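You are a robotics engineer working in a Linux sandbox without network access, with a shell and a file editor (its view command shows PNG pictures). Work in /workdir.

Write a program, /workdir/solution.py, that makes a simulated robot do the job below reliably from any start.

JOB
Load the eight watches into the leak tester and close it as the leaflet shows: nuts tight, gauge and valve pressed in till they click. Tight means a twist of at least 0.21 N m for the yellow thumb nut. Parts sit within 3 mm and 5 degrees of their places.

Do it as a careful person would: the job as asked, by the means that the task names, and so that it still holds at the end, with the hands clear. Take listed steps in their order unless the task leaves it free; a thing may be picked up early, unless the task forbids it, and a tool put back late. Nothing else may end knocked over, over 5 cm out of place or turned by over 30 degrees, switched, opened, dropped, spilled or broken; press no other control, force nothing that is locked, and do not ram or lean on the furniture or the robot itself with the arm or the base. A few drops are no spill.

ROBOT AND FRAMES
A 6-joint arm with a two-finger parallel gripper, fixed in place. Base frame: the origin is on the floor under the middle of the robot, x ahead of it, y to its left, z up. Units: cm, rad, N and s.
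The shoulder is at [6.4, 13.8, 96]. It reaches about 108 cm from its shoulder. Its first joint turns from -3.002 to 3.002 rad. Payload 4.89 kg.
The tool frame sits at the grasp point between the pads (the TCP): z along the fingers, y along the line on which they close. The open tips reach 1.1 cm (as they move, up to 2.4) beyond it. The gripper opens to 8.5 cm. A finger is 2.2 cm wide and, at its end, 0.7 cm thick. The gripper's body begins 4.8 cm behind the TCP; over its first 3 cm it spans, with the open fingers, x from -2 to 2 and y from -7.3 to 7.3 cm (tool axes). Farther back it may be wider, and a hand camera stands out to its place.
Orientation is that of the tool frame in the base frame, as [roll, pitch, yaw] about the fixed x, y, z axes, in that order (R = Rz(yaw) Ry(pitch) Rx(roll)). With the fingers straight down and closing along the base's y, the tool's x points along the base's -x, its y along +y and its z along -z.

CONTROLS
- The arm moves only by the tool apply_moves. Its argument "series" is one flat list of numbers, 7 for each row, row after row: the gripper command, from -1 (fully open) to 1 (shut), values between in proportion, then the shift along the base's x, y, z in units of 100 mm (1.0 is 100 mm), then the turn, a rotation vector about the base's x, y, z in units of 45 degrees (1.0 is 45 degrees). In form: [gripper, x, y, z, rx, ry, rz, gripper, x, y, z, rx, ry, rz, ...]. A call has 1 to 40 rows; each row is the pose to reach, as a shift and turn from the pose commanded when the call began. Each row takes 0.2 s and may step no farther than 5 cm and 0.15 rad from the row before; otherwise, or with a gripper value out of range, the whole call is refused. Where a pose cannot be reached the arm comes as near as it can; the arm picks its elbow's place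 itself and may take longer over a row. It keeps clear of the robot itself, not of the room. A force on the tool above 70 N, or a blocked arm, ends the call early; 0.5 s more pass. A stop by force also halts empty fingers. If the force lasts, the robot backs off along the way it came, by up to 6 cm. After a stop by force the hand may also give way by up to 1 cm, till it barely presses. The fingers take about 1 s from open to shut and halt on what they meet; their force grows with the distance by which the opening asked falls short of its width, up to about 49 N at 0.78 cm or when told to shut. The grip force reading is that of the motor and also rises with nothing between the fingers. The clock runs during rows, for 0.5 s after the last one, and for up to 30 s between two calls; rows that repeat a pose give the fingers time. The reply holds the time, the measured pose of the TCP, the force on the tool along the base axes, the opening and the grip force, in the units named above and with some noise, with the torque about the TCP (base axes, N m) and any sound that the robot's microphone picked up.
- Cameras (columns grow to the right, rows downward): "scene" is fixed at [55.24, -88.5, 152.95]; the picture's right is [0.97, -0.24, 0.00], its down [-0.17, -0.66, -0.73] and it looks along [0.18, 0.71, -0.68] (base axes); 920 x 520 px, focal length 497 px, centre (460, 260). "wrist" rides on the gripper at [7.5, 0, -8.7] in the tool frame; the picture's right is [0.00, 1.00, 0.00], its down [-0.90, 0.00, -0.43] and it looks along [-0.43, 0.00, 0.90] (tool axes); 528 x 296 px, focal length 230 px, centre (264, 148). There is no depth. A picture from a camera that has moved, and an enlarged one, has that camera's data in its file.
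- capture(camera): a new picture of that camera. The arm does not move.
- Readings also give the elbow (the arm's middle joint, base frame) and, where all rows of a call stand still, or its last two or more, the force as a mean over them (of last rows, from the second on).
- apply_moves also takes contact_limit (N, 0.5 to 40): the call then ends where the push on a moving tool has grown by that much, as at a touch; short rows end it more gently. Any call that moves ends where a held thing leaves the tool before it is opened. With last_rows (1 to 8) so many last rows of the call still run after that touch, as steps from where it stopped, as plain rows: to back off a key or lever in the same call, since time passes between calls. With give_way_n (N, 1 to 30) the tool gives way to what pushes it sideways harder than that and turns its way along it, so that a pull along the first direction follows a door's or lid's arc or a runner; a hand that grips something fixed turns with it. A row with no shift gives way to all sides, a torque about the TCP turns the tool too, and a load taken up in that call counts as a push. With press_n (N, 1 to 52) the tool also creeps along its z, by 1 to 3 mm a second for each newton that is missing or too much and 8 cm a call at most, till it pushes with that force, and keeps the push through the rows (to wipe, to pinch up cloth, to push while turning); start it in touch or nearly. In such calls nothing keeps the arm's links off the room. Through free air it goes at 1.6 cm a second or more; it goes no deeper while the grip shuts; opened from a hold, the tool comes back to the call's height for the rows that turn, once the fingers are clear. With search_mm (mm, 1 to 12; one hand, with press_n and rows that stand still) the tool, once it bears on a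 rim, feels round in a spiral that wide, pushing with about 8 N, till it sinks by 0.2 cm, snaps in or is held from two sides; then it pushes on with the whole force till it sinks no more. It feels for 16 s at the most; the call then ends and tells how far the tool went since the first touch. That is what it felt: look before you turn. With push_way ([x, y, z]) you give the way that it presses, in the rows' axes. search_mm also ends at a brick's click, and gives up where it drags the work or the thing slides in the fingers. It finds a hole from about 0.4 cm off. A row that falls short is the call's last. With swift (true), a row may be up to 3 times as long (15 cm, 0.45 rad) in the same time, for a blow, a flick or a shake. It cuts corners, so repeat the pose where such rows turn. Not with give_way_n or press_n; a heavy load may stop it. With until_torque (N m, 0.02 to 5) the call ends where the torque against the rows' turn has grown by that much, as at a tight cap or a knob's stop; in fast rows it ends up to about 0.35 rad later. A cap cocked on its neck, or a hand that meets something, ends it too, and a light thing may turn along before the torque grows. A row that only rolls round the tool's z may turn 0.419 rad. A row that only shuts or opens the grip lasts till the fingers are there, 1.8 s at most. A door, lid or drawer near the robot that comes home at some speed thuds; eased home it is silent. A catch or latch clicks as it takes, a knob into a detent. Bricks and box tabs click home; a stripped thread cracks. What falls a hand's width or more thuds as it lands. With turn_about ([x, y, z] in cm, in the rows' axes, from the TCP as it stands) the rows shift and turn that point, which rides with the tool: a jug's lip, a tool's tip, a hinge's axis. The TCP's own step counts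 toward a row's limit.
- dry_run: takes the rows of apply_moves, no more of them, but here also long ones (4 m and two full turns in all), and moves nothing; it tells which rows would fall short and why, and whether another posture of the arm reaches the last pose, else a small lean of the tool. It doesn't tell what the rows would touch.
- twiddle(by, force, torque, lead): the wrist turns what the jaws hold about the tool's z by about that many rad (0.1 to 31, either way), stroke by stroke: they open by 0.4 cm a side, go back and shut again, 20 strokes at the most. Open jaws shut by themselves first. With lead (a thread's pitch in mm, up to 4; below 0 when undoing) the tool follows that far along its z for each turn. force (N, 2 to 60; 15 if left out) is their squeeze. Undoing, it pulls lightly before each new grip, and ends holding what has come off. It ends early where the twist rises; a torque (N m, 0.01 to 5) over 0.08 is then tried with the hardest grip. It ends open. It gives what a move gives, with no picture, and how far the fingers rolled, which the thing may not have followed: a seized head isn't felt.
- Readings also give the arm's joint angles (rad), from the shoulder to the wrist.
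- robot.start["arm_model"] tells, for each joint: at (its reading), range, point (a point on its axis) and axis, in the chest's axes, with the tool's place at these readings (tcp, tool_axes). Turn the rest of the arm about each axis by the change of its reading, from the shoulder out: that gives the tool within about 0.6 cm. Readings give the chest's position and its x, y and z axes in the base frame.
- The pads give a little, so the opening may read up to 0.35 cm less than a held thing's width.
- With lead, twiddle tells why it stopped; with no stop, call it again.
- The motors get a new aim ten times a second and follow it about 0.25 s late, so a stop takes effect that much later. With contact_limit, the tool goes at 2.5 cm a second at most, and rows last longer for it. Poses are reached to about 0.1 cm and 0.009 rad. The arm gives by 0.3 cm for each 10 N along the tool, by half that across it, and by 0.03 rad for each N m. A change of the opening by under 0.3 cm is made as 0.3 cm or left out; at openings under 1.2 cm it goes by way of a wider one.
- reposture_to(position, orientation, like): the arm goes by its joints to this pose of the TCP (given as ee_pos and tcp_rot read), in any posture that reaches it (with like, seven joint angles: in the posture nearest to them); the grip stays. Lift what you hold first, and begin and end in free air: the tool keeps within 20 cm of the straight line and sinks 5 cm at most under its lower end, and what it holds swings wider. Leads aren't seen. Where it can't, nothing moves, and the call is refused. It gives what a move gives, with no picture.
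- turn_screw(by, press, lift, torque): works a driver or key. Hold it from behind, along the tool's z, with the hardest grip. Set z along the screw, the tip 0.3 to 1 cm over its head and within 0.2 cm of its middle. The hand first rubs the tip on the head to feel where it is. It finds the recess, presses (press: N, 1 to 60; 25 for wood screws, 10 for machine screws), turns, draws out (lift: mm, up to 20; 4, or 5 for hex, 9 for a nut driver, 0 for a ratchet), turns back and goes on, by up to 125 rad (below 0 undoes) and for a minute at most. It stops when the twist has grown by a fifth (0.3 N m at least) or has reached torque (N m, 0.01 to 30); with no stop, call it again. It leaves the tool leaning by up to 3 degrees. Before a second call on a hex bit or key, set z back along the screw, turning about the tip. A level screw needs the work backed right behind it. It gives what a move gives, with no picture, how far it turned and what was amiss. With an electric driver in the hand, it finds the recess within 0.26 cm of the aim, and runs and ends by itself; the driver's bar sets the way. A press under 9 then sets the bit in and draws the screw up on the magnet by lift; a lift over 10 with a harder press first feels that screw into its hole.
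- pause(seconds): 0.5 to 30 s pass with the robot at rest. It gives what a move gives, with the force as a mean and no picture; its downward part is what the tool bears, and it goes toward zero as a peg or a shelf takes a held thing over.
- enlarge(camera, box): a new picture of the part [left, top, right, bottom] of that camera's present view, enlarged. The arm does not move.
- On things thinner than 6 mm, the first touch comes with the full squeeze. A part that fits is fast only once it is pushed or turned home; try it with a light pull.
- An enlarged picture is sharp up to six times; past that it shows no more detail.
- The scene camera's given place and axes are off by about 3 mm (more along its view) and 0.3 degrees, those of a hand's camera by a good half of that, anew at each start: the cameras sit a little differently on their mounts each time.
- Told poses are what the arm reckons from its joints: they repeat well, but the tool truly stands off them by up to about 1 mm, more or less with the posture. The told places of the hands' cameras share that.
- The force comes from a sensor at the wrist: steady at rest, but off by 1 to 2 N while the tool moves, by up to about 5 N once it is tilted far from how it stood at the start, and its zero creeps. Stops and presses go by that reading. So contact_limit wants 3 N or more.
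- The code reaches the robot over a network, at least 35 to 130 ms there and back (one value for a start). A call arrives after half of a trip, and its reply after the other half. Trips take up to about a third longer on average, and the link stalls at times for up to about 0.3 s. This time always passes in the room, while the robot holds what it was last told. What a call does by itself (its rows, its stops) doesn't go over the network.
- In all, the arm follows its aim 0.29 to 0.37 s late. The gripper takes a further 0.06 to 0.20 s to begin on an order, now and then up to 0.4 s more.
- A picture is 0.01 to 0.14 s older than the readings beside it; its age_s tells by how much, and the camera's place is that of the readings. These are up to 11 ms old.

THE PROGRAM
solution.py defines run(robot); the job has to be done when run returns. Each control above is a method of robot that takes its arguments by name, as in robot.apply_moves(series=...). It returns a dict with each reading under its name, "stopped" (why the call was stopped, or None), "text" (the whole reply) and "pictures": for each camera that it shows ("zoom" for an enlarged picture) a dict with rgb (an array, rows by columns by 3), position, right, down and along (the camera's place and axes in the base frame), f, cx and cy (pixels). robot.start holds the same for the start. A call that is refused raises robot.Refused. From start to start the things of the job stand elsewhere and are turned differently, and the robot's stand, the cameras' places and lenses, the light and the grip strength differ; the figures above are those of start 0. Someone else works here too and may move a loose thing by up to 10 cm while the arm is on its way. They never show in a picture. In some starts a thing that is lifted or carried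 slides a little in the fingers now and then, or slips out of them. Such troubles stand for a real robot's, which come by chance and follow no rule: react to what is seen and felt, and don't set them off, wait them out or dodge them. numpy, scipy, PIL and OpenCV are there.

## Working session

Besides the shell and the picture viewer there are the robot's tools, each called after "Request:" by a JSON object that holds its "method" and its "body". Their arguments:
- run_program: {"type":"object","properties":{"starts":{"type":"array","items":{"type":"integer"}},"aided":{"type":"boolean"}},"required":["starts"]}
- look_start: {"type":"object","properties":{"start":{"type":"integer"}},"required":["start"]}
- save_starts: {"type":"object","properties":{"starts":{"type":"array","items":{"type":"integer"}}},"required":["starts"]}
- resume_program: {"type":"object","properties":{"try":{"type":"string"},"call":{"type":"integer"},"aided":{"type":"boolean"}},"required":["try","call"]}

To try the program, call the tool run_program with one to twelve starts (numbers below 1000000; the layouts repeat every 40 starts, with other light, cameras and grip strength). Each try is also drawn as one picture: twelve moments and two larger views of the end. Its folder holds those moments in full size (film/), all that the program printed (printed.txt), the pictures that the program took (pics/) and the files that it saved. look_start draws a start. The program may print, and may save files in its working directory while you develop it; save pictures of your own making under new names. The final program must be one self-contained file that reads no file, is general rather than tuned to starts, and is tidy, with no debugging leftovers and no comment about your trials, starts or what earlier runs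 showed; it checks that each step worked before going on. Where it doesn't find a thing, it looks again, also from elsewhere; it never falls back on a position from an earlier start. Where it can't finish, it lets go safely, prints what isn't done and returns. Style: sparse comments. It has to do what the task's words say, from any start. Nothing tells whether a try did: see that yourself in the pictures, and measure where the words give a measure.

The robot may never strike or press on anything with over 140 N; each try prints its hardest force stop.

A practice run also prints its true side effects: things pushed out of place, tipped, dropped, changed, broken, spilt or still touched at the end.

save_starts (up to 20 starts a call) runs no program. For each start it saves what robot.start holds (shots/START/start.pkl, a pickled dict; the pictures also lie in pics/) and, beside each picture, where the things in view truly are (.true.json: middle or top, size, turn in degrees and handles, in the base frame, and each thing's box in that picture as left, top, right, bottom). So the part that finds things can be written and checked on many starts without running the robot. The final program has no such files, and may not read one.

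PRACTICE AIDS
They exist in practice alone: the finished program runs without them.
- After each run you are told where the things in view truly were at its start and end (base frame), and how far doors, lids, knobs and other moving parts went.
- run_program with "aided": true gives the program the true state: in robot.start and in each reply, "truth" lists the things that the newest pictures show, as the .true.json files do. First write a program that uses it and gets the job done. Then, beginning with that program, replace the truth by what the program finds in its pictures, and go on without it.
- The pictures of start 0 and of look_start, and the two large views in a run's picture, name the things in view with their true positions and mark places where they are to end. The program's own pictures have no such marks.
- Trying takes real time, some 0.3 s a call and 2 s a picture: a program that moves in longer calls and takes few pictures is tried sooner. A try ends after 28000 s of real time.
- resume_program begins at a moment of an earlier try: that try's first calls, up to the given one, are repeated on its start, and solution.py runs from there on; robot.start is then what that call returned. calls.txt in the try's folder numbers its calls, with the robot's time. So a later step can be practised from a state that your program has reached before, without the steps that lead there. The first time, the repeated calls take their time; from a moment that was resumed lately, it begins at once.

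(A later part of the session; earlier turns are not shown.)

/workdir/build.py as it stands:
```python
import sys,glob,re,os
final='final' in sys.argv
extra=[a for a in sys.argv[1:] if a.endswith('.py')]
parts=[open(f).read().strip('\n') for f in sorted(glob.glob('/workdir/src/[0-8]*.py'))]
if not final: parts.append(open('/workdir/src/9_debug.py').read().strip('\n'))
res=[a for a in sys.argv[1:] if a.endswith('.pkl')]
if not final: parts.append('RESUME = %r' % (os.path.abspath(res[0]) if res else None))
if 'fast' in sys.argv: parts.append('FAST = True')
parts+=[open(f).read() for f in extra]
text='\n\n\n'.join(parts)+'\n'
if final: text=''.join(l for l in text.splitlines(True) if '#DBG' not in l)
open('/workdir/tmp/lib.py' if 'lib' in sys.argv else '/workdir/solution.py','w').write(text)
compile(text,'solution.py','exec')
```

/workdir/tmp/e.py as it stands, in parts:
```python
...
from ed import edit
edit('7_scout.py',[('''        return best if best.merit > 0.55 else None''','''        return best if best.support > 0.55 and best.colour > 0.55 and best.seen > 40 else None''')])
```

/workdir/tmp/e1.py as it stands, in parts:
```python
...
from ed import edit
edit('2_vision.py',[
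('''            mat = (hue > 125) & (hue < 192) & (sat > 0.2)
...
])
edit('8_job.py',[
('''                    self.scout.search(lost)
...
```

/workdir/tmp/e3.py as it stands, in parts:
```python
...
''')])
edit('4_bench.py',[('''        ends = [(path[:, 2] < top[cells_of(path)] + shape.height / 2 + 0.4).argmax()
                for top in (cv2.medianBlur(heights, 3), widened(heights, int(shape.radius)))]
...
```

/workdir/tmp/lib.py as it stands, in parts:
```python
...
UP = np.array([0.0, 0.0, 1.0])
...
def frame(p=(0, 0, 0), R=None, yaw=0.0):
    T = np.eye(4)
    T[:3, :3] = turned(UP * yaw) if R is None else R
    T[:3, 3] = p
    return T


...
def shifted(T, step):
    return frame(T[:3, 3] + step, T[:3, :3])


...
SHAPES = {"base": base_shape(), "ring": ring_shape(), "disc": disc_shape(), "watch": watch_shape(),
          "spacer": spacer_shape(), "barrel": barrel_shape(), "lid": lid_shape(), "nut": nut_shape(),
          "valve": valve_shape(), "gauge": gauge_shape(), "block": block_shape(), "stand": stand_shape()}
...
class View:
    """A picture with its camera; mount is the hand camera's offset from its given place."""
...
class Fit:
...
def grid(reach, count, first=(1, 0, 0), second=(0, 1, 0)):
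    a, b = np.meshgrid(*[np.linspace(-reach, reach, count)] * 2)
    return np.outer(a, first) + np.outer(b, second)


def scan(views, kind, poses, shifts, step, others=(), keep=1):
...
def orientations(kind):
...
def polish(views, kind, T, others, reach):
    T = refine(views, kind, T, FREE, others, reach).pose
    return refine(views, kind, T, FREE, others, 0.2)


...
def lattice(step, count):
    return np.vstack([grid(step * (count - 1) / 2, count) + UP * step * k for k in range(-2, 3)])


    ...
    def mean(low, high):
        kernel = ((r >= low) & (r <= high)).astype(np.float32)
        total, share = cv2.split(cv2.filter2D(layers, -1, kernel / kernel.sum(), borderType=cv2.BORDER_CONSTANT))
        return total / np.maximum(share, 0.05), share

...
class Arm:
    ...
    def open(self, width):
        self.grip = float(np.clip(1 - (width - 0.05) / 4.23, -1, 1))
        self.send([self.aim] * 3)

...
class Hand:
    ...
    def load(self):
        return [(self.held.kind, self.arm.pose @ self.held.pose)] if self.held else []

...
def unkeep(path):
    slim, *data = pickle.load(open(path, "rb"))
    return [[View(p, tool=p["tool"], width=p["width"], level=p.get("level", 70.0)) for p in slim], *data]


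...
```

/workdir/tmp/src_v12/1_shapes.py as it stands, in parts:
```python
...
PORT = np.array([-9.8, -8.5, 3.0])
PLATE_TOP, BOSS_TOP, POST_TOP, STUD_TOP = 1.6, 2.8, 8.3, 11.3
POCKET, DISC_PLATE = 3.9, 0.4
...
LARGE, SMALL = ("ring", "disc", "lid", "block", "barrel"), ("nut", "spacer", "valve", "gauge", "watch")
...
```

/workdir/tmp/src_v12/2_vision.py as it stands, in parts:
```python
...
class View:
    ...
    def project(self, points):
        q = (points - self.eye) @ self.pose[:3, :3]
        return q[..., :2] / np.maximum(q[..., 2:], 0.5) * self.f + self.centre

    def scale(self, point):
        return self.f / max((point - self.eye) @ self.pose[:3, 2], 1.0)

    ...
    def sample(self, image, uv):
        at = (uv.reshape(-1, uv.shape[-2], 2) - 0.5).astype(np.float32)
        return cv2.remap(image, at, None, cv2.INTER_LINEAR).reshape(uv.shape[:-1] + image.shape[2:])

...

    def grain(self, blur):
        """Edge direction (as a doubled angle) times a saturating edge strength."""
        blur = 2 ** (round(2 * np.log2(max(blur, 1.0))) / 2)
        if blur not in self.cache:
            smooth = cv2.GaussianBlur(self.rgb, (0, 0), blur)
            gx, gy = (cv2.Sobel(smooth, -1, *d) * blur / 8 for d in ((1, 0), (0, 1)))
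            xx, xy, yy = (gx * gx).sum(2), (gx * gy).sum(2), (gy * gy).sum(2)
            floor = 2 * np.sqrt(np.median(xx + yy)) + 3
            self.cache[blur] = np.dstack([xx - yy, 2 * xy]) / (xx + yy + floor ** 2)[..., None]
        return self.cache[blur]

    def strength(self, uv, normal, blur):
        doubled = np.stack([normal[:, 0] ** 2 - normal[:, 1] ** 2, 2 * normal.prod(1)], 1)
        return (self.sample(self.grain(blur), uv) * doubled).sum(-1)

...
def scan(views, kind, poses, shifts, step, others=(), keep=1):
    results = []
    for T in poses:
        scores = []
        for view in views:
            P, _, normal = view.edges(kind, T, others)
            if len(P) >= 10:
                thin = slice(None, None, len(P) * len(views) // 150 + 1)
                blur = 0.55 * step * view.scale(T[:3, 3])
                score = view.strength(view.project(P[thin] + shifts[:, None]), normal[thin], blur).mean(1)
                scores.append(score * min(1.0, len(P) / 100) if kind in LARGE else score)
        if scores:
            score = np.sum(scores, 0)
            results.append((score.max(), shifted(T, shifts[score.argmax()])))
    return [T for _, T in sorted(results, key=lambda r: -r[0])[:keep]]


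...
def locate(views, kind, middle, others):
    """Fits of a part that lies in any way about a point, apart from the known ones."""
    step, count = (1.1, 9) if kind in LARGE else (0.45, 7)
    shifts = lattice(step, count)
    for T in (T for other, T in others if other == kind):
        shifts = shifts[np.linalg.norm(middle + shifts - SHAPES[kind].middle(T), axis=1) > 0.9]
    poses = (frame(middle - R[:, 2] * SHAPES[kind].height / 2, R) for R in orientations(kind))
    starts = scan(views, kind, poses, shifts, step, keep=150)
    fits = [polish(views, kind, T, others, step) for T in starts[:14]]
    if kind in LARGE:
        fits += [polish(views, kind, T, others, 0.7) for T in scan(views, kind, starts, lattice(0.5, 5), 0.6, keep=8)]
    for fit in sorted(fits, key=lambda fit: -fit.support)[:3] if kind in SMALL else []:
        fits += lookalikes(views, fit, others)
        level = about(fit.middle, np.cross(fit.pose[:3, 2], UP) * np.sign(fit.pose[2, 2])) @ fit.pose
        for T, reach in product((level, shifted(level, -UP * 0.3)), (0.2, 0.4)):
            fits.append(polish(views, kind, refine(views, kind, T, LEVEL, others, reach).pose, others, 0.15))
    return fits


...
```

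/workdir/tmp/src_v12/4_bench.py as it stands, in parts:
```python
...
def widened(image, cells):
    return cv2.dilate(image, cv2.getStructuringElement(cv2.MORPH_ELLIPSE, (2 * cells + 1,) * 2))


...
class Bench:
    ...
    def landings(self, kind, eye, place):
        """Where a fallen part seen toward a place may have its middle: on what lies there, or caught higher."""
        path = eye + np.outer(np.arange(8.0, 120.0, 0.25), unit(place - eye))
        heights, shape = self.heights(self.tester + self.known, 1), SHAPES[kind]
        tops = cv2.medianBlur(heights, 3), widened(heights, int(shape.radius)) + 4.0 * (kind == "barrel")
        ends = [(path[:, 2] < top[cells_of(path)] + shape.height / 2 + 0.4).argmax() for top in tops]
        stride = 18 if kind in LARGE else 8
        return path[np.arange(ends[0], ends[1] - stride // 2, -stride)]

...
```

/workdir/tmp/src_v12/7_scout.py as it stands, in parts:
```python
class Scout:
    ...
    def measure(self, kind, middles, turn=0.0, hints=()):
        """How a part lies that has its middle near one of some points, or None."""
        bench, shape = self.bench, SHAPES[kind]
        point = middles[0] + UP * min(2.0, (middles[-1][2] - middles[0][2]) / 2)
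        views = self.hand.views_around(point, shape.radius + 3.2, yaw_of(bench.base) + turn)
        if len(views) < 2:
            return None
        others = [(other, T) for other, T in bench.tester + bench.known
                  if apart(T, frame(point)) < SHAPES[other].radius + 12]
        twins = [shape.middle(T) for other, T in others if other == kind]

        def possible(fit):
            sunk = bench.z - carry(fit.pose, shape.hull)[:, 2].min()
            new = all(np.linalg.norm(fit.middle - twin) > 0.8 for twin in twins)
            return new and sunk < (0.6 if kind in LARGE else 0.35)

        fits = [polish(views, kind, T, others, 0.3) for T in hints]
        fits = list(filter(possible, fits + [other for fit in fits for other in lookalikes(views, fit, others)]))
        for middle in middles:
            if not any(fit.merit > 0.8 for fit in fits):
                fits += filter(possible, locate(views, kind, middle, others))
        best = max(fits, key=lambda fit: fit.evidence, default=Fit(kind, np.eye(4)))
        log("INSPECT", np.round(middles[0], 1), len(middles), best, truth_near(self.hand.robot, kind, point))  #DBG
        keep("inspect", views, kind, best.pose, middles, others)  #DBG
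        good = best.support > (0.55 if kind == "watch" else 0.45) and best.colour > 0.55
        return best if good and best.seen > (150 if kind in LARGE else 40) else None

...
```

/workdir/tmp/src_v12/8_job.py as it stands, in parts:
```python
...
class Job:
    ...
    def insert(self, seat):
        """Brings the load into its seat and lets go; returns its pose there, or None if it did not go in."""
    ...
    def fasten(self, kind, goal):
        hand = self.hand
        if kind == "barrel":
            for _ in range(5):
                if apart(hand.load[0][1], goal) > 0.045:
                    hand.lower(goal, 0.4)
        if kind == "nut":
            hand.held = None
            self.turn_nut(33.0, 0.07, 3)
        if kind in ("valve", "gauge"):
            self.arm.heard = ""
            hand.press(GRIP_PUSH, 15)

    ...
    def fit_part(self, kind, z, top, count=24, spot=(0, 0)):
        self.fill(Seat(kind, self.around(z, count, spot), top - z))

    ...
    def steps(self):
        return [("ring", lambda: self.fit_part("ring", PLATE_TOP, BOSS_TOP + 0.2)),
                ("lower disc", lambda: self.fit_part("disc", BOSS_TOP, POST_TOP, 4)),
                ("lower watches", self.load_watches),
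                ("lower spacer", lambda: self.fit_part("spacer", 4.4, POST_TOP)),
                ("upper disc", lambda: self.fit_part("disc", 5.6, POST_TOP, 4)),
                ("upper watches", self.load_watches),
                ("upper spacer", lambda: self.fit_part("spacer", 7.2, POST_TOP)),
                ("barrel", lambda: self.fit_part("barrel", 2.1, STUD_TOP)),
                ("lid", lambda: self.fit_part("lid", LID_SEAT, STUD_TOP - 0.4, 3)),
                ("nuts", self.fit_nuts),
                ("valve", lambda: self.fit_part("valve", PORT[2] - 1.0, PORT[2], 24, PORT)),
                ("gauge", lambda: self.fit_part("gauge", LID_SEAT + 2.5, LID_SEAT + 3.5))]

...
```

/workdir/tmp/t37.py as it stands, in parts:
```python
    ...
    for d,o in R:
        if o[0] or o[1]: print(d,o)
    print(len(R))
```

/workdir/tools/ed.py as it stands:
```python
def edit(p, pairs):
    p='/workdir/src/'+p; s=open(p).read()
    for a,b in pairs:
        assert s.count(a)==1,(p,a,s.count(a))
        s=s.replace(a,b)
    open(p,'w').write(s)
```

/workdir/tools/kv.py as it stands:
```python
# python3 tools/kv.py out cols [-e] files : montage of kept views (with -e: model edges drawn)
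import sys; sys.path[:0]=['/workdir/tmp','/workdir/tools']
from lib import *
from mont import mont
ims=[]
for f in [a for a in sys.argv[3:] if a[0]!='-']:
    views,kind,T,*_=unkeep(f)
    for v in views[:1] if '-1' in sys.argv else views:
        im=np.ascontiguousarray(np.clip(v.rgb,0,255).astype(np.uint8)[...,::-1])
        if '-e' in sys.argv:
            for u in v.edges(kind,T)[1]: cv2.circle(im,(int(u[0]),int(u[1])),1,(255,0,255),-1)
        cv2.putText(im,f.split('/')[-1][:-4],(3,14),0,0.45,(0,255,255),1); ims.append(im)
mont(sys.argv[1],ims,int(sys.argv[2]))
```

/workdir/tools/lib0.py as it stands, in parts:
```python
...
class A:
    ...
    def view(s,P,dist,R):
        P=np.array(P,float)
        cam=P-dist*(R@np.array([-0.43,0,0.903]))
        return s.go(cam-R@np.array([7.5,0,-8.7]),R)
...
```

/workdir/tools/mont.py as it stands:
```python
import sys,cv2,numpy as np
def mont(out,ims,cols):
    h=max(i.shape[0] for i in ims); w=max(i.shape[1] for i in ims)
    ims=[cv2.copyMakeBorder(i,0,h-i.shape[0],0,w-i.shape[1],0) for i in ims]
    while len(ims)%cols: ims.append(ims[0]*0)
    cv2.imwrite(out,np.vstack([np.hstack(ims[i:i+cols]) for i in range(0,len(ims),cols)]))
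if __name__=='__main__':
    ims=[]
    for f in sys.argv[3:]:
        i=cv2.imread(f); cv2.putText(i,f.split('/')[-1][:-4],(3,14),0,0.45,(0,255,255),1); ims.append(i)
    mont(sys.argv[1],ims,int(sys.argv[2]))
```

```bash
cd /workdir; grep -v "^  move" runs/048_start67/log.txt | cut -c1-170 | sed -n '/===== barrel/,$p' | head -40; python3 tools/kv.py tmp/a.png 3 $(ls runs/048_start67/k*_inspect_barrel.pkl | head -2) $(ls runs/048_start67/k*_top_barrel.pkl | head -1)
```

```text
===== barrel call 444 time 879.1 cpu 83

plan barrel[97.78 15.40 73.99 y-0.0 t0.1] s0.82 c1.00 n271 final tool [95.93 8.50 81.70 y165.0 t179.9] cost 0.42 0.8 goal [85.97 -3.49 76.09 y14.9 t0.0]
close barrel[97.83 15.42 74.00 y0.4 t0.2] s0.87 c1.00 n213 was [97.82 15.43 73.99 y-0.5 t0.1]
closed 0.55 39.8
gripped barrel[97.75 15.39 74.00 y-0.3 t0.2] s0.80 c1.00 n133 free [-0.00 0.00 0.00 y-0.0 t0.0] in tool [0.14 -0.06 -0.02 y0.7 t0.1]
TESTDROP barrel
SLIPPED barrel [86.88 -2.09 86.66 y13.7 t0.3] 900.3 2.18 0.1 
SEARCH barrel 1
changes [[89.2, 0.6, 77.0], [79.7, -2.7, 77.0], [97.5, 9.3, 77.0], [85.9, -11.4, 77.0], [86.3, -7.9, 77.0], [94.1, -5.5, 77.0]]
INSPECT [86.9 -2.1 84.9] 2 barrel[85.56 -4.18 81.82 y-0.0 t62.1] s0.27 c1.00 n533 TRUTH []
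INSPECT [88.7  0.2 83.7] 3 barrel[89.86 -4.07 80.88 y0.0 t82.5] s0.29 c1.00 n346 TRUTH []
INSPECT [81.  -2.5 84.9] 3 barrel[79.55 -3.53 87.04 y-0.0 t53.1] s0.25 c1.00 n628 TRUTH []
INSPECT [97.2  9.1 77.8] 4 barrel[91.22 4.31 93.38 y179.9 t92.1] s0.33 c1.00 n267 TRUTH []
INSPECT [86.9 -2.1 85. ] 2 barrel[86.15 -3.55 83.12 y-0.0 t1.7] s0.29 c1.00 n806 TRUTH []
changes [[90.7, 1.0, 77.0], [80.0, -3.2, 77.0], [96.8, 9.2, 77.0], [85.8, -11.4, 77.0], [86.0, -8.1, 77.0], [85.1, 3.5, 77.0]]
INSPECT [86.9 -2.1 84.9] 2 barrel[86.02 -3.51 76.95 y-0.0 t2.4] s0.33 c1.00 n669 TRUTH []
INSPECT [89.8  0.5 83.7] 3 barrel[86.26 -3.45 77.01 y-0.2 t7.9] s0.33 c1.00 n543 TRUTH []
INSPECT [81.2 -2.9 84.8] 3 barrel[86.87 -3.09 81.38 y-30.1 t75.3] s0.22 c1.00 n519 TRUTH []
INSPECT [96.6  9.  77.8] 4 barrel[91.19 5.42 92.35 y-179.9 t92.0] s0.30 c1.00 n236 TRUTH []
INSPECT [86.9 -2.1 85. ] 2 barrel[86.07 -5.45 81.31 y-0.1 t53.9] s0.28 c1.00 n633 TRUTH []
INSPECT [89.7 35.2 77.8] 2 barrel[95.07 33.89 81.30 y15.8 t92.5] s0.18 c1.00 n600 TRUTH []
changes [[89.1, 0.6, 77.0], [80.4, -2.6, 77.0], [97.4, 9.2, 77.0], [85.8, -11.4, 77.0], [86.1, -8.1, 77.0]]
INSPECT [86.9 -2.1 84.9] 2 barrel[86.74 -3.34 77.53 y-0.0 t2.6] s0.28 c1.00 n691 TRUTH []
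INSPECT [88.5  0.2 84.9] 3 barrel[90.09 -1.65 81.79 y-0.0 t85.7] s0.33 c1.00 n403 TRUTH []
INSPECT [81.5 -2.4 84.8] 3 barrel[86.06 -3.61 77.36 y0.0 t0.8] s0.31 c1.00 n630 TRUTH []
INSPECT [97.2  9.  77.8] 4 barrel[89.34 3.57 80.68 y0.0 t77.7] s0.25 c1.00 n450 TRUTH []
INSPECT [86.9 -2.1 85. ] 2 barrel[86.78 -3.36 77.66 y-0.0 t2.3] s0.28 c1.00 n693 TRUTH []
SEARCH barrel 1
changes [[89.1, 0.5, 77.0], [80.5, -2.7, 77.0], [97.5, 9.3, 77.0], [85.9, -11.5, 77.0], [86.0, -8.1, 77.0]]
INSPECT [86.9 -2.1 84.9] 2 barrel[86.21 -3.56 83.10 y-0.0 t1.9] s0.29 c1.00 n807 TRUTH []
INSPECT [88.5  0.1 84.9] 3 barrel[89.79 -4.05 81.23 y0.0 t82.6] s0.29 c1.00 n347 TRUTH []
INSPECT [81.6 -2.5 84.8] 3 barrel[80.05 -3.57 87.29 y-0.0 t52.4] s0.23 c1.00 n615 TRUTH []
INSPECT [97.3  9.1 77.8] 4 barrel[91.17 5.92 92.37 y179.9 t92.0] s0.29 c1.00 n307 TRUTH []
INSPECT [86.9 -2.1 85. ] 2 barrel[86.13 -3.55 83.10 y0.0 t1.3] s0.29 c1.00 n805 TRUTH []
changes [[89.1, 0.5, 77.0], [80.0, -2.6, 77.0], [97.5, 9.3, 77.0], [85.8, -11.5, 77.0], [86.0, -8.2, 77.0]]
INSPECT [86.9 -2.1 84.9] 2 barrel[86.01 -3.55 76.93 y0.0 t2.2] s0.32 c1.00 n673 TRUTH []
INSPECT [88.5  0.  84.9] 3 barrel[86.04 -4.33 80.51 y-0.1 t56.2] s0.27 c1.00 n558 TRUTH []
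INSPECT [81.2 -2.4 84.9] 3 barrel[85.64 -3.80 77.26 y-0.3 t8.4] s0.26 c1.00 n671 TRUTH []
INSPECT [97.3  9.1 77.8] 4 barrel[91.12 2.71 84.48 y-179.9 t93.3] s0.26 c1.00 n347 TRUTH []
```

View /workdir/tmp/a.png

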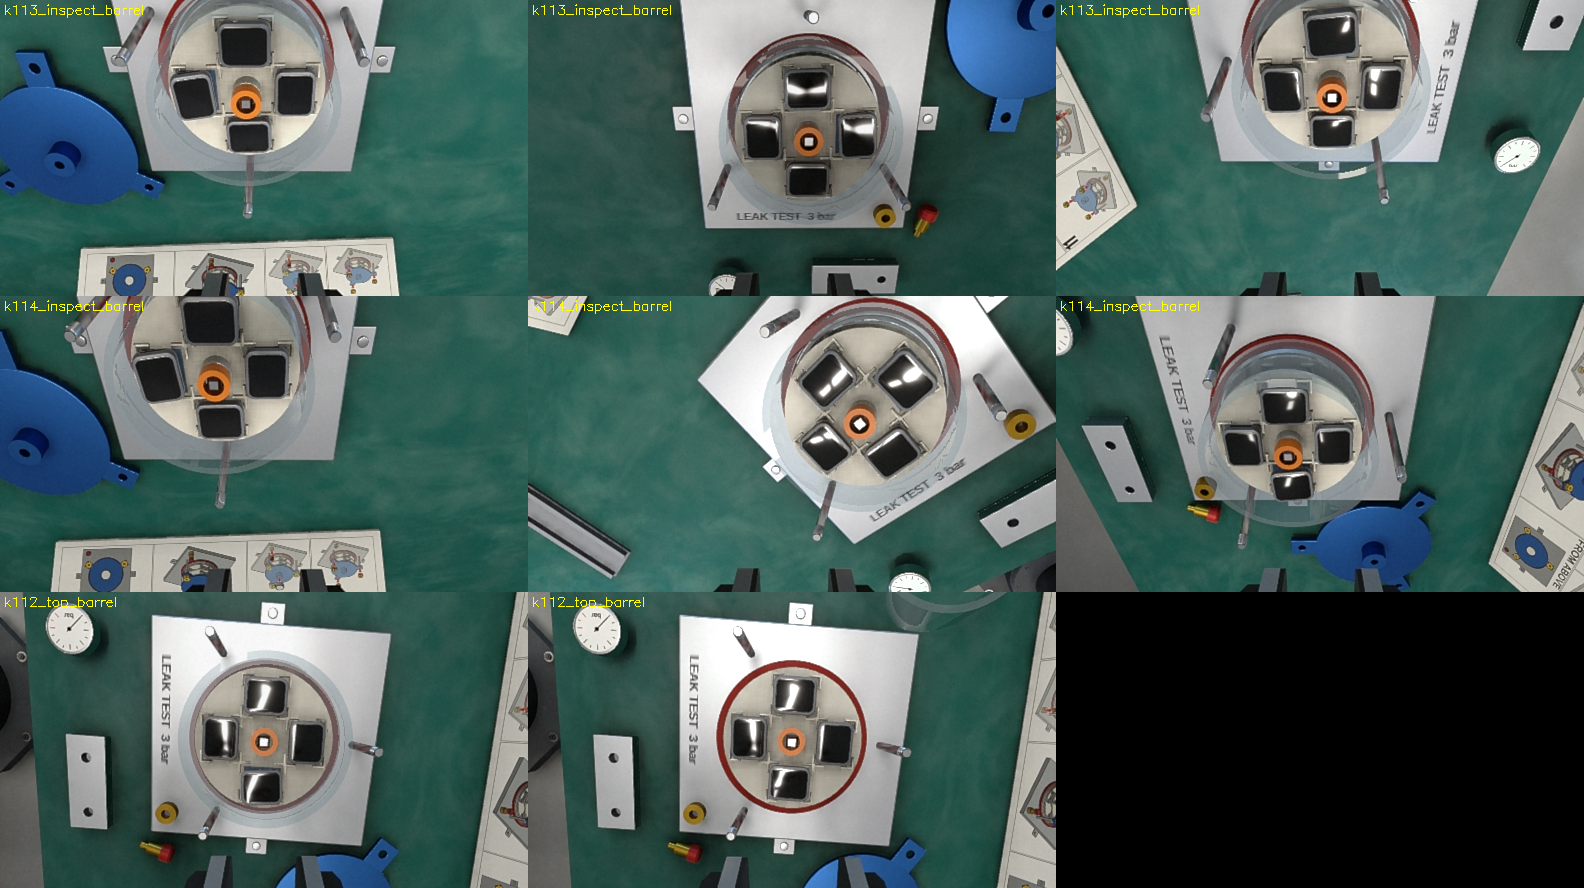

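```bash
cd /workdir && python3 build.py lib && cat > tmp/t38.py <<'EOF'
import sys,os,glob; os.environ['OMP_NUM_THREADS']='1'; os.environ['OPENBLAS_NUM_THREADS']='1'; sys.path[:0]=['/workdir/tmp']
from lib import *
import pickle,time
from multiprocessing import Pool
cv2.setNumThreads(1)
cases=[c for c in pickle.load(open('tmp/cases_large.pkl','rb')) if c[2] in('barrel','ring')]
for f in sorted(glob.glob('runs/048_start67/k*_inspect_barrel.pkl'))[:3]:
    views,kind,T,middles,others=unkeep(f)
    fit=polish(views,kind,frame([86.05,-3.55,76.09]),others,0.2); print(fit)
    cases.append((f,views,kind,fit.pose,others))
def cube(step,count,n): return np.vstack([grid(step*(count-1)/2,count)+UP*step*k for k in range(-n,n+1)])
def one(a):
    i,seed=a
    name,views,kind,T,others=cases[i]
    rng=np.random.default_rng(seed*100+i); true=SHAPES[kind].middle(T)
    middle=true+rng.uniform(-1,1,3)*[3.5,3.5,2.2]
    poses=[frame(middle-R[:,2]*SHAPES[kind].height/2,R) for R in orientations(kind)]
    out=[]
    for step,count,n in ((1.1,9,2),(0.73,13,3),(0.55,17,4)):
        t=time.time()
        starts=scan(views,kind,poses,cube(step,count,n),step,keep=150)
        fits=[polish(views,kind,S,others,step) for S in starts[:14]]
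        fits+=[polish(views,kind,S,others,0.7) for S in scan(views,kind,starts,lattice(0.5,5),0.6,keep=8)]
        out.append(int(sum(np.linalg.norm(f.middle-true)<0.3 and f.support>0.5 for f in fits)))
    for v in views: v.cache={}
    return name[5:],out,round(time.time()-t)
if __name__=='__main__':
    with Pool(2) as p: R=p.map(one,[(i,s) for i in range(len(cases)) for s in range(3)],1)
    for i in range(0,len(R),3): print(R[i][0],[r[1] for r in R[i:i+3]],R[i][2])
    print((np.array([r[1] for r in R])>0).mean(0))
EOF
time python3 tmp/t38.py
```

```text
barrel[86.08 -3.57 76.06 y0.0 t0.3] s0.70 c1.00 n579
barrel[86.11 -3.58 76.08 y-0.0 t0.2] s0.71 c1.00 n558
barrel[86.08 -3.61 76.07 y0.0 t0.1] s0.68 c1.00 n558
019_start0/k012_inspect_ring.pkl [[12, 12, 12], [11, 13, 13], [13, 15, 13]] 5
019_start3/k012_inspect_ring.pkl [[17, 13, 13], [15, 14, 13], [16, 13, 12]] 5
019_start5/k017_inspect_ring.pkl [[15, 15, 14], [18, 17, 14], [16, 14, 14]] 6
020_start41/k013_inspect_ring.pkl [[10, 12, 12], [15, 11, 12], [16, 12, 12]] 5
021_start50/k149_inspect_barrel.pkl [[1, 5, 5], [2, 1, 4], [2, 5, 3]] 8
023_start44/k029_inspect_barrel.pkl [[6, 7, 7], [7, 8, 8], [8, 7, 8]] 10
024_start47/k029_inspect_barrel.pkl [[10, 8, 8], [9, 8, 8], [9, 9, 8]] 7
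025_start43/k099_inspect_barrel.pkl [[6, 7, 6], [10, 7, 6], [7, 8, 7]] 10
028_start85/k017_inspect_ring.pkl [[21, 14, 14], [18, 14, 15], [19, 13, 14]] 6
031_start132/k017_inspect_ring.pkl [[7, 7, 4], [7, 6, 5], [5, 6, 5]] 7
031_start132/k132_inspect_barrel.pkl [[6, 4, 5], [6, 6, 6], [5, 5, 4]] 8
044_start299/k088_inspect_barrel.pkl [[12, 11, 8], [13, 9, 10], [12, 11, 9]] 11
048_start67/k113_inspect_barrel.pkl [[0, 0, 0], [1, 3, 1], [0, 4, 0]] 9
048_start67/k114_inspect_barrel.pkl [[0, 0, 0], [0, 0, 0], [1, 0, 0]] 9
048_start67/k115_inspect_barrel.pkl [[0, 0, 1], [0, 0, 0], [0, 0, 0]] 9
[0.84444444 0.84444444 0.84444444]
real	5m32.483s
user	10m33.280s
sys	0m20.836s
```

```bash
cd /workdir && cat > tmp/t39.py <<'EOF'
import sys; sys.path[:0]=['/workdir/tmp']
from t38 import *
import lib
cases=[c for c in cases if c[2]=='barrel']
old=View.grain
def make(fine):
    def grain(self,blur):
        if blur<=1.0: return old(self,blur)
        blur=2**(round(2*np.log2(blur))/2)
        key=('f',fine,blur)
        if key not in self.cache: self.cache[key]=cv2.GaussianBlur(old(self,fine),(0,0),blur*0.7)
        return self.cache[key]
    return grain
def one(a):
    i,seed=a
    name,views,kind,T,others=cases[i]
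    rng=np.random.default_rng(seed*100+i); true=SHAPES[kind].middle(T)
    middle=true+rng.uniform(-1,1,3)*[3.5,3.5,2.2]
    poses=[frame(middle-R[:,2]*SHAPES[kind].height/2,R) for R in orientations(kind)]
    out=[]
    for g,oth in ((old,others),(make(1.0),()),(make(2.0),()),(make(1.4),others)):
        View.grain=g
        step=1.1
        starts=scan(views,kind,poses,cube(1.1,9,2),step,oth,keep=150)
        fits=[polish(views,kind,S,others,step) for S in starts[:14]]
        fits+=[polish(views,kind,S,others,0.7) for S in scan(views,kind,starts,lattice(0.5,5),0.6,oth,keep=8)]
        out.append(int(sum(np.linalg.norm(f.middle-true)<0.3 and f.support>0.5 for f in fits)))
    for v in views: v.cache={}
    return name[5:],out
if __name__=='__main__':
    with Pool(2) as p: R=p.map(one,[(i,s) for i in range(len(cases)) for s in range(3)],1)
    for i in range(0,len(R),3): print(R[i][0],[r[1] for r in R[i:i+3]])
    print((np.array([r[1] for r in R])>0).mean(0))
EOF
time python3 tmp/t39.py
```

```text
barrel[86.08 -3.57 76.06 y0.0 t0.3] s0.70 c1.00 n579
barrel[86.11 -3.58 76.08 y-0.0 t0.2] s0.71 c1.00 n558
barrel[86.08 -3.61 76.07 y0.0 t0.1] s0.68 c1.00 n558
021_start50/k149_inspect_barrel.pkl [[0, 4, 4, 0], [2, 4, 4, 4], [1, 7, 6, 6]]
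023_start44/k029_inspect_barrel.pkl [[7, 7, 8, 7], [9, 8, 9, 8], [7, 8, 8, 8]]
024_start47/k029_inspect_barrel.pkl [[9, 8, 8, 8], [8, 7, 7, 7], [9, 8, 8, 8]]
025_start43/k099_inspect_barrel.pkl [[9, 14, 13, 14], [10, 12, 13, 13], [8, 10, 11, 10]]
031_start132/k132_inspect_barrel.pkl [[7, 5, 5, 5], [5, 5, 5, 5], [6, 3, 4, 4]]
044_start299/k088_inspect_barrel.pkl [[10, 11, 11, 11], [13, 13, 13, 13], [11, 11, 12, 11]]
048_start67/k113_inspect_barrel.pkl [[0, 0, 0, 1], [0, 0, 0, 0], [2, 4, 4, 5]]
048_start67/k114_inspect_barrel.pkl [[0, 1, 1, 1], [0, 3, 2, 2], [1, 3, 2, 2]]
048_start67/k115_inspect_barrel.pkl [[0, 1, 1, 0], [0, 0, 0, 0], [0, 1, 0, 0]]
[0.7037037  0.88888889 0.85185185 0.81481481]
real	3m15.355s
user	6m19.182s
sys	0m0.633s
```

```bash
cd /workdir && cat > tmp/t40.py <<'EOF'
import sys; sys.path[:0]=['/workdir/tmp']
from t39 import *
def one(a):
    i,seed=a
    name,views,kind,T,others=cases[i]
    rng=np.random.default_rng(seed*100+i); true=SHAPES[kind].middle(T)
    middle=true+rng.uniform(-1,1,3)*[3.5,3.5,2.2]
    poses=[frame(middle-R[:,2]*SHAPES[kind].height/2,R) for R in orientations(kind)]
    out=[]
    for g in (old,make(1.0)):
        View.grain=g; t=time.time()
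        step=1.1
        starts=[S for layer in np.split(cube(1.1,9,2),5) for S in scan(views,kind,poses,layer,step,keep=30)]
        fine=scan(views,kind,starts,lattice(0.5,5),0.4,keep=22)
        fits=[polish(views,kind,S,others,0.5) for S in fine]
        out.append([k for k,f in enumerate(fits) if np.linalg.norm(f.middle-true)<0.3 and f.support>0.5][:3])
    for v in views: v.cache={}
    return name[5:],out,round(time.time()-t)
if __name__=='__main__':
    with Pool(2) as p: R=p.map(one,[(i,s) for i in range(len(cases)) for s in range(3)],1)
    for i in range(0,len(R),3): print(R[i][0],[r[1] for r in R[i:i+3]],R[i][2])
EOF
time python3 tmp/t40.py
```

```text
barrel[86.08 -3.57 76.06 y0.0 t0.3] s0.70 c1.00 n579
barrel[86.11 -3.58 76.08 y-0.0 t0.2] s0.71 c1.00 n558
barrel[86.08 -3.61 76.07 y0.0 t0.1] s0.68 c1.00 n558
021_start50/k149_inspect_barrel.pkl [[[], [0, 1, 3]], [[0, 4, 5], [0, 1, 3]], [[2], [0, 1, 2]]] 5
023_start44/k029_inspect_barrel.pkl [[[0, 1, 2], [0, 1, 2]], [[0, 1, 2], [0, 1, 2]], [[0, 1, 2], [0, 1, 2]]] 4
024_start47/k029_inspect_barrel.pkl [[[0, 1, 2], [0, 1, 3]], [[0, 1, 2], [0, 1, 2]], [[0, 1, 2], [0, 1, 2]]] 4
025_start43/k099_inspect_barrel.pkl [[[0, 1, 2], [0, 2, 4]], [[0, 1, 2], [0, 1, 2]], [[0, 1, 2], [0, 1, 2]]] 4
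031_start132/k132_inspect_barrel.pkl [[[0, 1, 2], [0, 1, 2]], [[0, 1, 2], [0, 1, 2]], [[0, 1, 2], [0, 1, 2]]] 5
044_start299/k088_inspect_barrel.pkl [[[0, 1, 2], [0, 1, 2]], [[0, 1, 5], [0, 1, 3]], [[0, 1, 2], [0, 1, 2]]] 5
048_start67/k113_inspect_barrel.pkl [[[1, 2], [6, 12, 15]], [[8, 9, 20], [11, 19]], [[6], [2, 4]]] 6
048_start67/k114_inspect_barrel.pkl [[[4, 9, 11], [3, 4, 7]], [[17], [4, 18]], [[], [0, 1]]] 6
048_start67/k115_inspect_barrel.pkl [[[17], [7, 9, 19]], [[], []], [[], [13, 16]]] 5
real	2m17.618s
user	4m21.847s
sys	0m0.386s
```

```bash
cd /workdir && cat > tmp/e2.py <<'EOF'
import sys; sys.path.insert(0,'tools')
from ed import edit
edit('2_vision.py',[
('''    def grain(self, blur):
        """Edge direction (as a doubled angle) times a saturating edge strength."""
        blur = 2 ** (round(2 * np.log2(max(blur, 1.0))) / 2)
        if blur not in self.cache:
''','''    def grain(self, blur, faint=False):
        """Edge direction (as a doubled angle) times a saturating strength; faint edges are saturated first."""
        blur = 2 ** (round(2 * np.log2(max(blur, 1.0))) / 2)
        if faint and (blur, faint) not in self.cache:
            self.cache[blur, faint] = cv2.GaussianBlur(self.grain(1.0), (0, 0), 0.7 * blur)
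        if (blur, faint) not in self.cache:
'''),
('''            self.cache[blur] = np.dstack([xx - yy, 2 * xy]) / (xx + yy + floor ** 2)[..., None]
        return self.cache[blur]

    def strength(self, uv, normal, blur):''','''            self.cache[blur, faint] = np.dstack([xx - yy, 2 * xy]) / (xx + yy + floor ** 2)[..., None]
        return self.cache[blur, faint]

    def strength(self, uv, normal, blur, faint=False):'''),
('self.sample(self.grain(blur), uv)','self.sample(self.grain(blur, faint), uv)'),
('''                blur = 0.55 * step * view.scale(T[:3, 3])
                score = view.strength(view.project(P[thin] + shifts[:, None]), normal[thin], blur).mean(1)
''','''                uv, blur = view.project(P[thin] + shifts[:, None]), 0.55 * step * view.scale(T[:3, 3])
                score = view.strength(uv, normal[thin], blur, kind == "barrel").mean(1)
'''),
('''    poses = (frame(middle - R[:, 2] * SHAPES[kind].height / 2, R) for R in orientations(kind))
''','''    poses = [frame(middle - R[:, 2] * SHAPES[kind].height / 2, R) for R in orientations(kind)]
'''),
('''    if kind in LARGE:
        fits += [polish(views, kind, T, others, 0.7) for T in scan(views, kind, starts, lattice(0.5, 5), 0.6, keep=8)]
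''','''    if kind == "barrel":
        starts = [T for layer in np.array_split(shifts, 5) for T in scan(views, kind, poses, layer, step, keep=30)]
    if kind in LARGE:
        fits += [polish(views, kind, T, others, 0.5) for T in scan(views, kind, starts, lattice(0.5, 5), 0.4, keep=20)]
'''),
])
edit('1_shapes.py',[('PLATE_TOP, BOSS_TOP, POST_TOP, STUD_TOP = 1.6, 2.8, 8.3, 11.3','PLATE_TOP, RING_TOP, BOSS_TOP, POST_TOP, STUD_TOP = 1.6, 2.1, 2.8, 8.3, 11.3')])
edit('8_job.py',[('self.fit_part("barrel", 2.1, STUD_TOP)','self.fit_part("barrel", RING_TOP, STUD_TOP)')])
edit('4_bench.py',[
('''        """Where a fallen part seen toward a place may have its middle: on what lies there, or caught higher."""''',
 '''        """Where a fallen part seen toward a place may have its middle: on or round what lies there, or higher."""'''),
('''        tops = cv2.medianBlur(heights, 3), widened(heights, int(shape.radius)) + 4.0 * (kind == "barrel")
''','''        lowest = np.minimum(cv2.medianBlur(heights, 3), self.z + (RING_TOP if kind == "barrel" else np.inf))
        tops = lowest, widened(heights, int(shape.radius)) + 4.0 * (kind == "barrel")
''')])
edit('7_scout.py',[
('''        fits = [polish(views, kind, T, others, 0.3) for T in hints]
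''','''        hints = list(hints) + [shifted(bench.base, UP * RING_TOP)] * (kind == "barrel")
        fits = [polish(views, kind, T, others, 0.3) for T in hints]
''')])
EOF
python3 tmp/e2.py && python3 build.py lib && cat > tmp/t41.py <<'EOF'
import sys,os,glob; os.environ['OMP_NUM_THREADS']='1'; os.environ['OPENBLAS_NUM_THREADS']='1'; sys.path[:0]=['/workdir/tmp']
from lib import *
import pickle,time
from multiprocessing import Pool
cv2.setNumThreads(1)
cases=pickle.load(open('tmp/cases_large.pkl','rb'))
def one(a):
    i,seed=a
    name,views,kind,T,others=cases[i]
    rng=np.random.default_rng(seed*100+i); true=SHAPES[kind].middle(T)
    fits=locate(views,kind,true+rng.uniform(-1,1,3)*[3.5,3.5,2.2],others)
    for v in views: v.cache={}
    return name[5:],int(sum(np.linalg.norm(f.middle-true)<0.3 and f.support>0.5 for f in fits))
if __name__=='__main__':
    with Pool(2) as p: R=p.map(one,[(i,s) for i in range(len(cases)) for s in range(2)],1)
    print([(R[i][0].split('_')[-1][:-4],[r[1] for r in R[i:i+2]]) for i in range(0,len(R),2)])
EOF
time python3 tmp/t41.py; sed -i 's/if o\[0\] or o\[1\]/if o[0]!=o[1]/' tmp/t37.py; python3 tmp/t37.py
```

```text
[('ring', [11, 11]), ('ring', [16, 15]), ('ring', [15, 18]), ('disc', [32, 33]), ('ring', [15, 12]), ('disc', [33, 32]), ('lid', [20, 20]), ('disc', [32, 31]), ('disc', [34, 34]), ('disc', [34, 34]), ('disc', [34, 34]), ('disc', [33, 33]), ('barrel', [5, 9]), ('lid', [16, 16]), ('barrel', [17, 18]), ('barrel', [12, 14]), ('barrel', [16, 13]), ('ring', [18, 12]), ('disc', [33, 31]), ('disc', [34, 34]), ('disc', [30, 31]), ('disc', [34, 34]), ('ring', [9, 8]), ('barrel', [7, 9]), ('disc', [34, 33]), ('disc', [34, 33]), ('lid', [8, 7]), ('lid', [5, 5]), ('barrel', [18, 12]), (' 226, ', [26, 20]), (' 238, ', [16, 17])]
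runs/046_start22 [{'lid': -1, 'spacer': -2, 'gauge': -1}, {'gauge': -1}]
38
real	5m6.283s
user	10m2.073s
sys	0m0.762s
```

```bash
cd /workdir; cat > tmp/cfg7.py <<'EOF'
SEED, OVER, TUMBLE = 12, 1.0, 0.0
CHANCE = dict(barrel=1.0, lid=0.6, spacer=0.25)
_steps = Job.steps
Job.steps = lambda self: _steps(self)[:9]
EOF
python3 build.py tmp/drop.py tmp/cfg7.py
```

```text
(no output)
```

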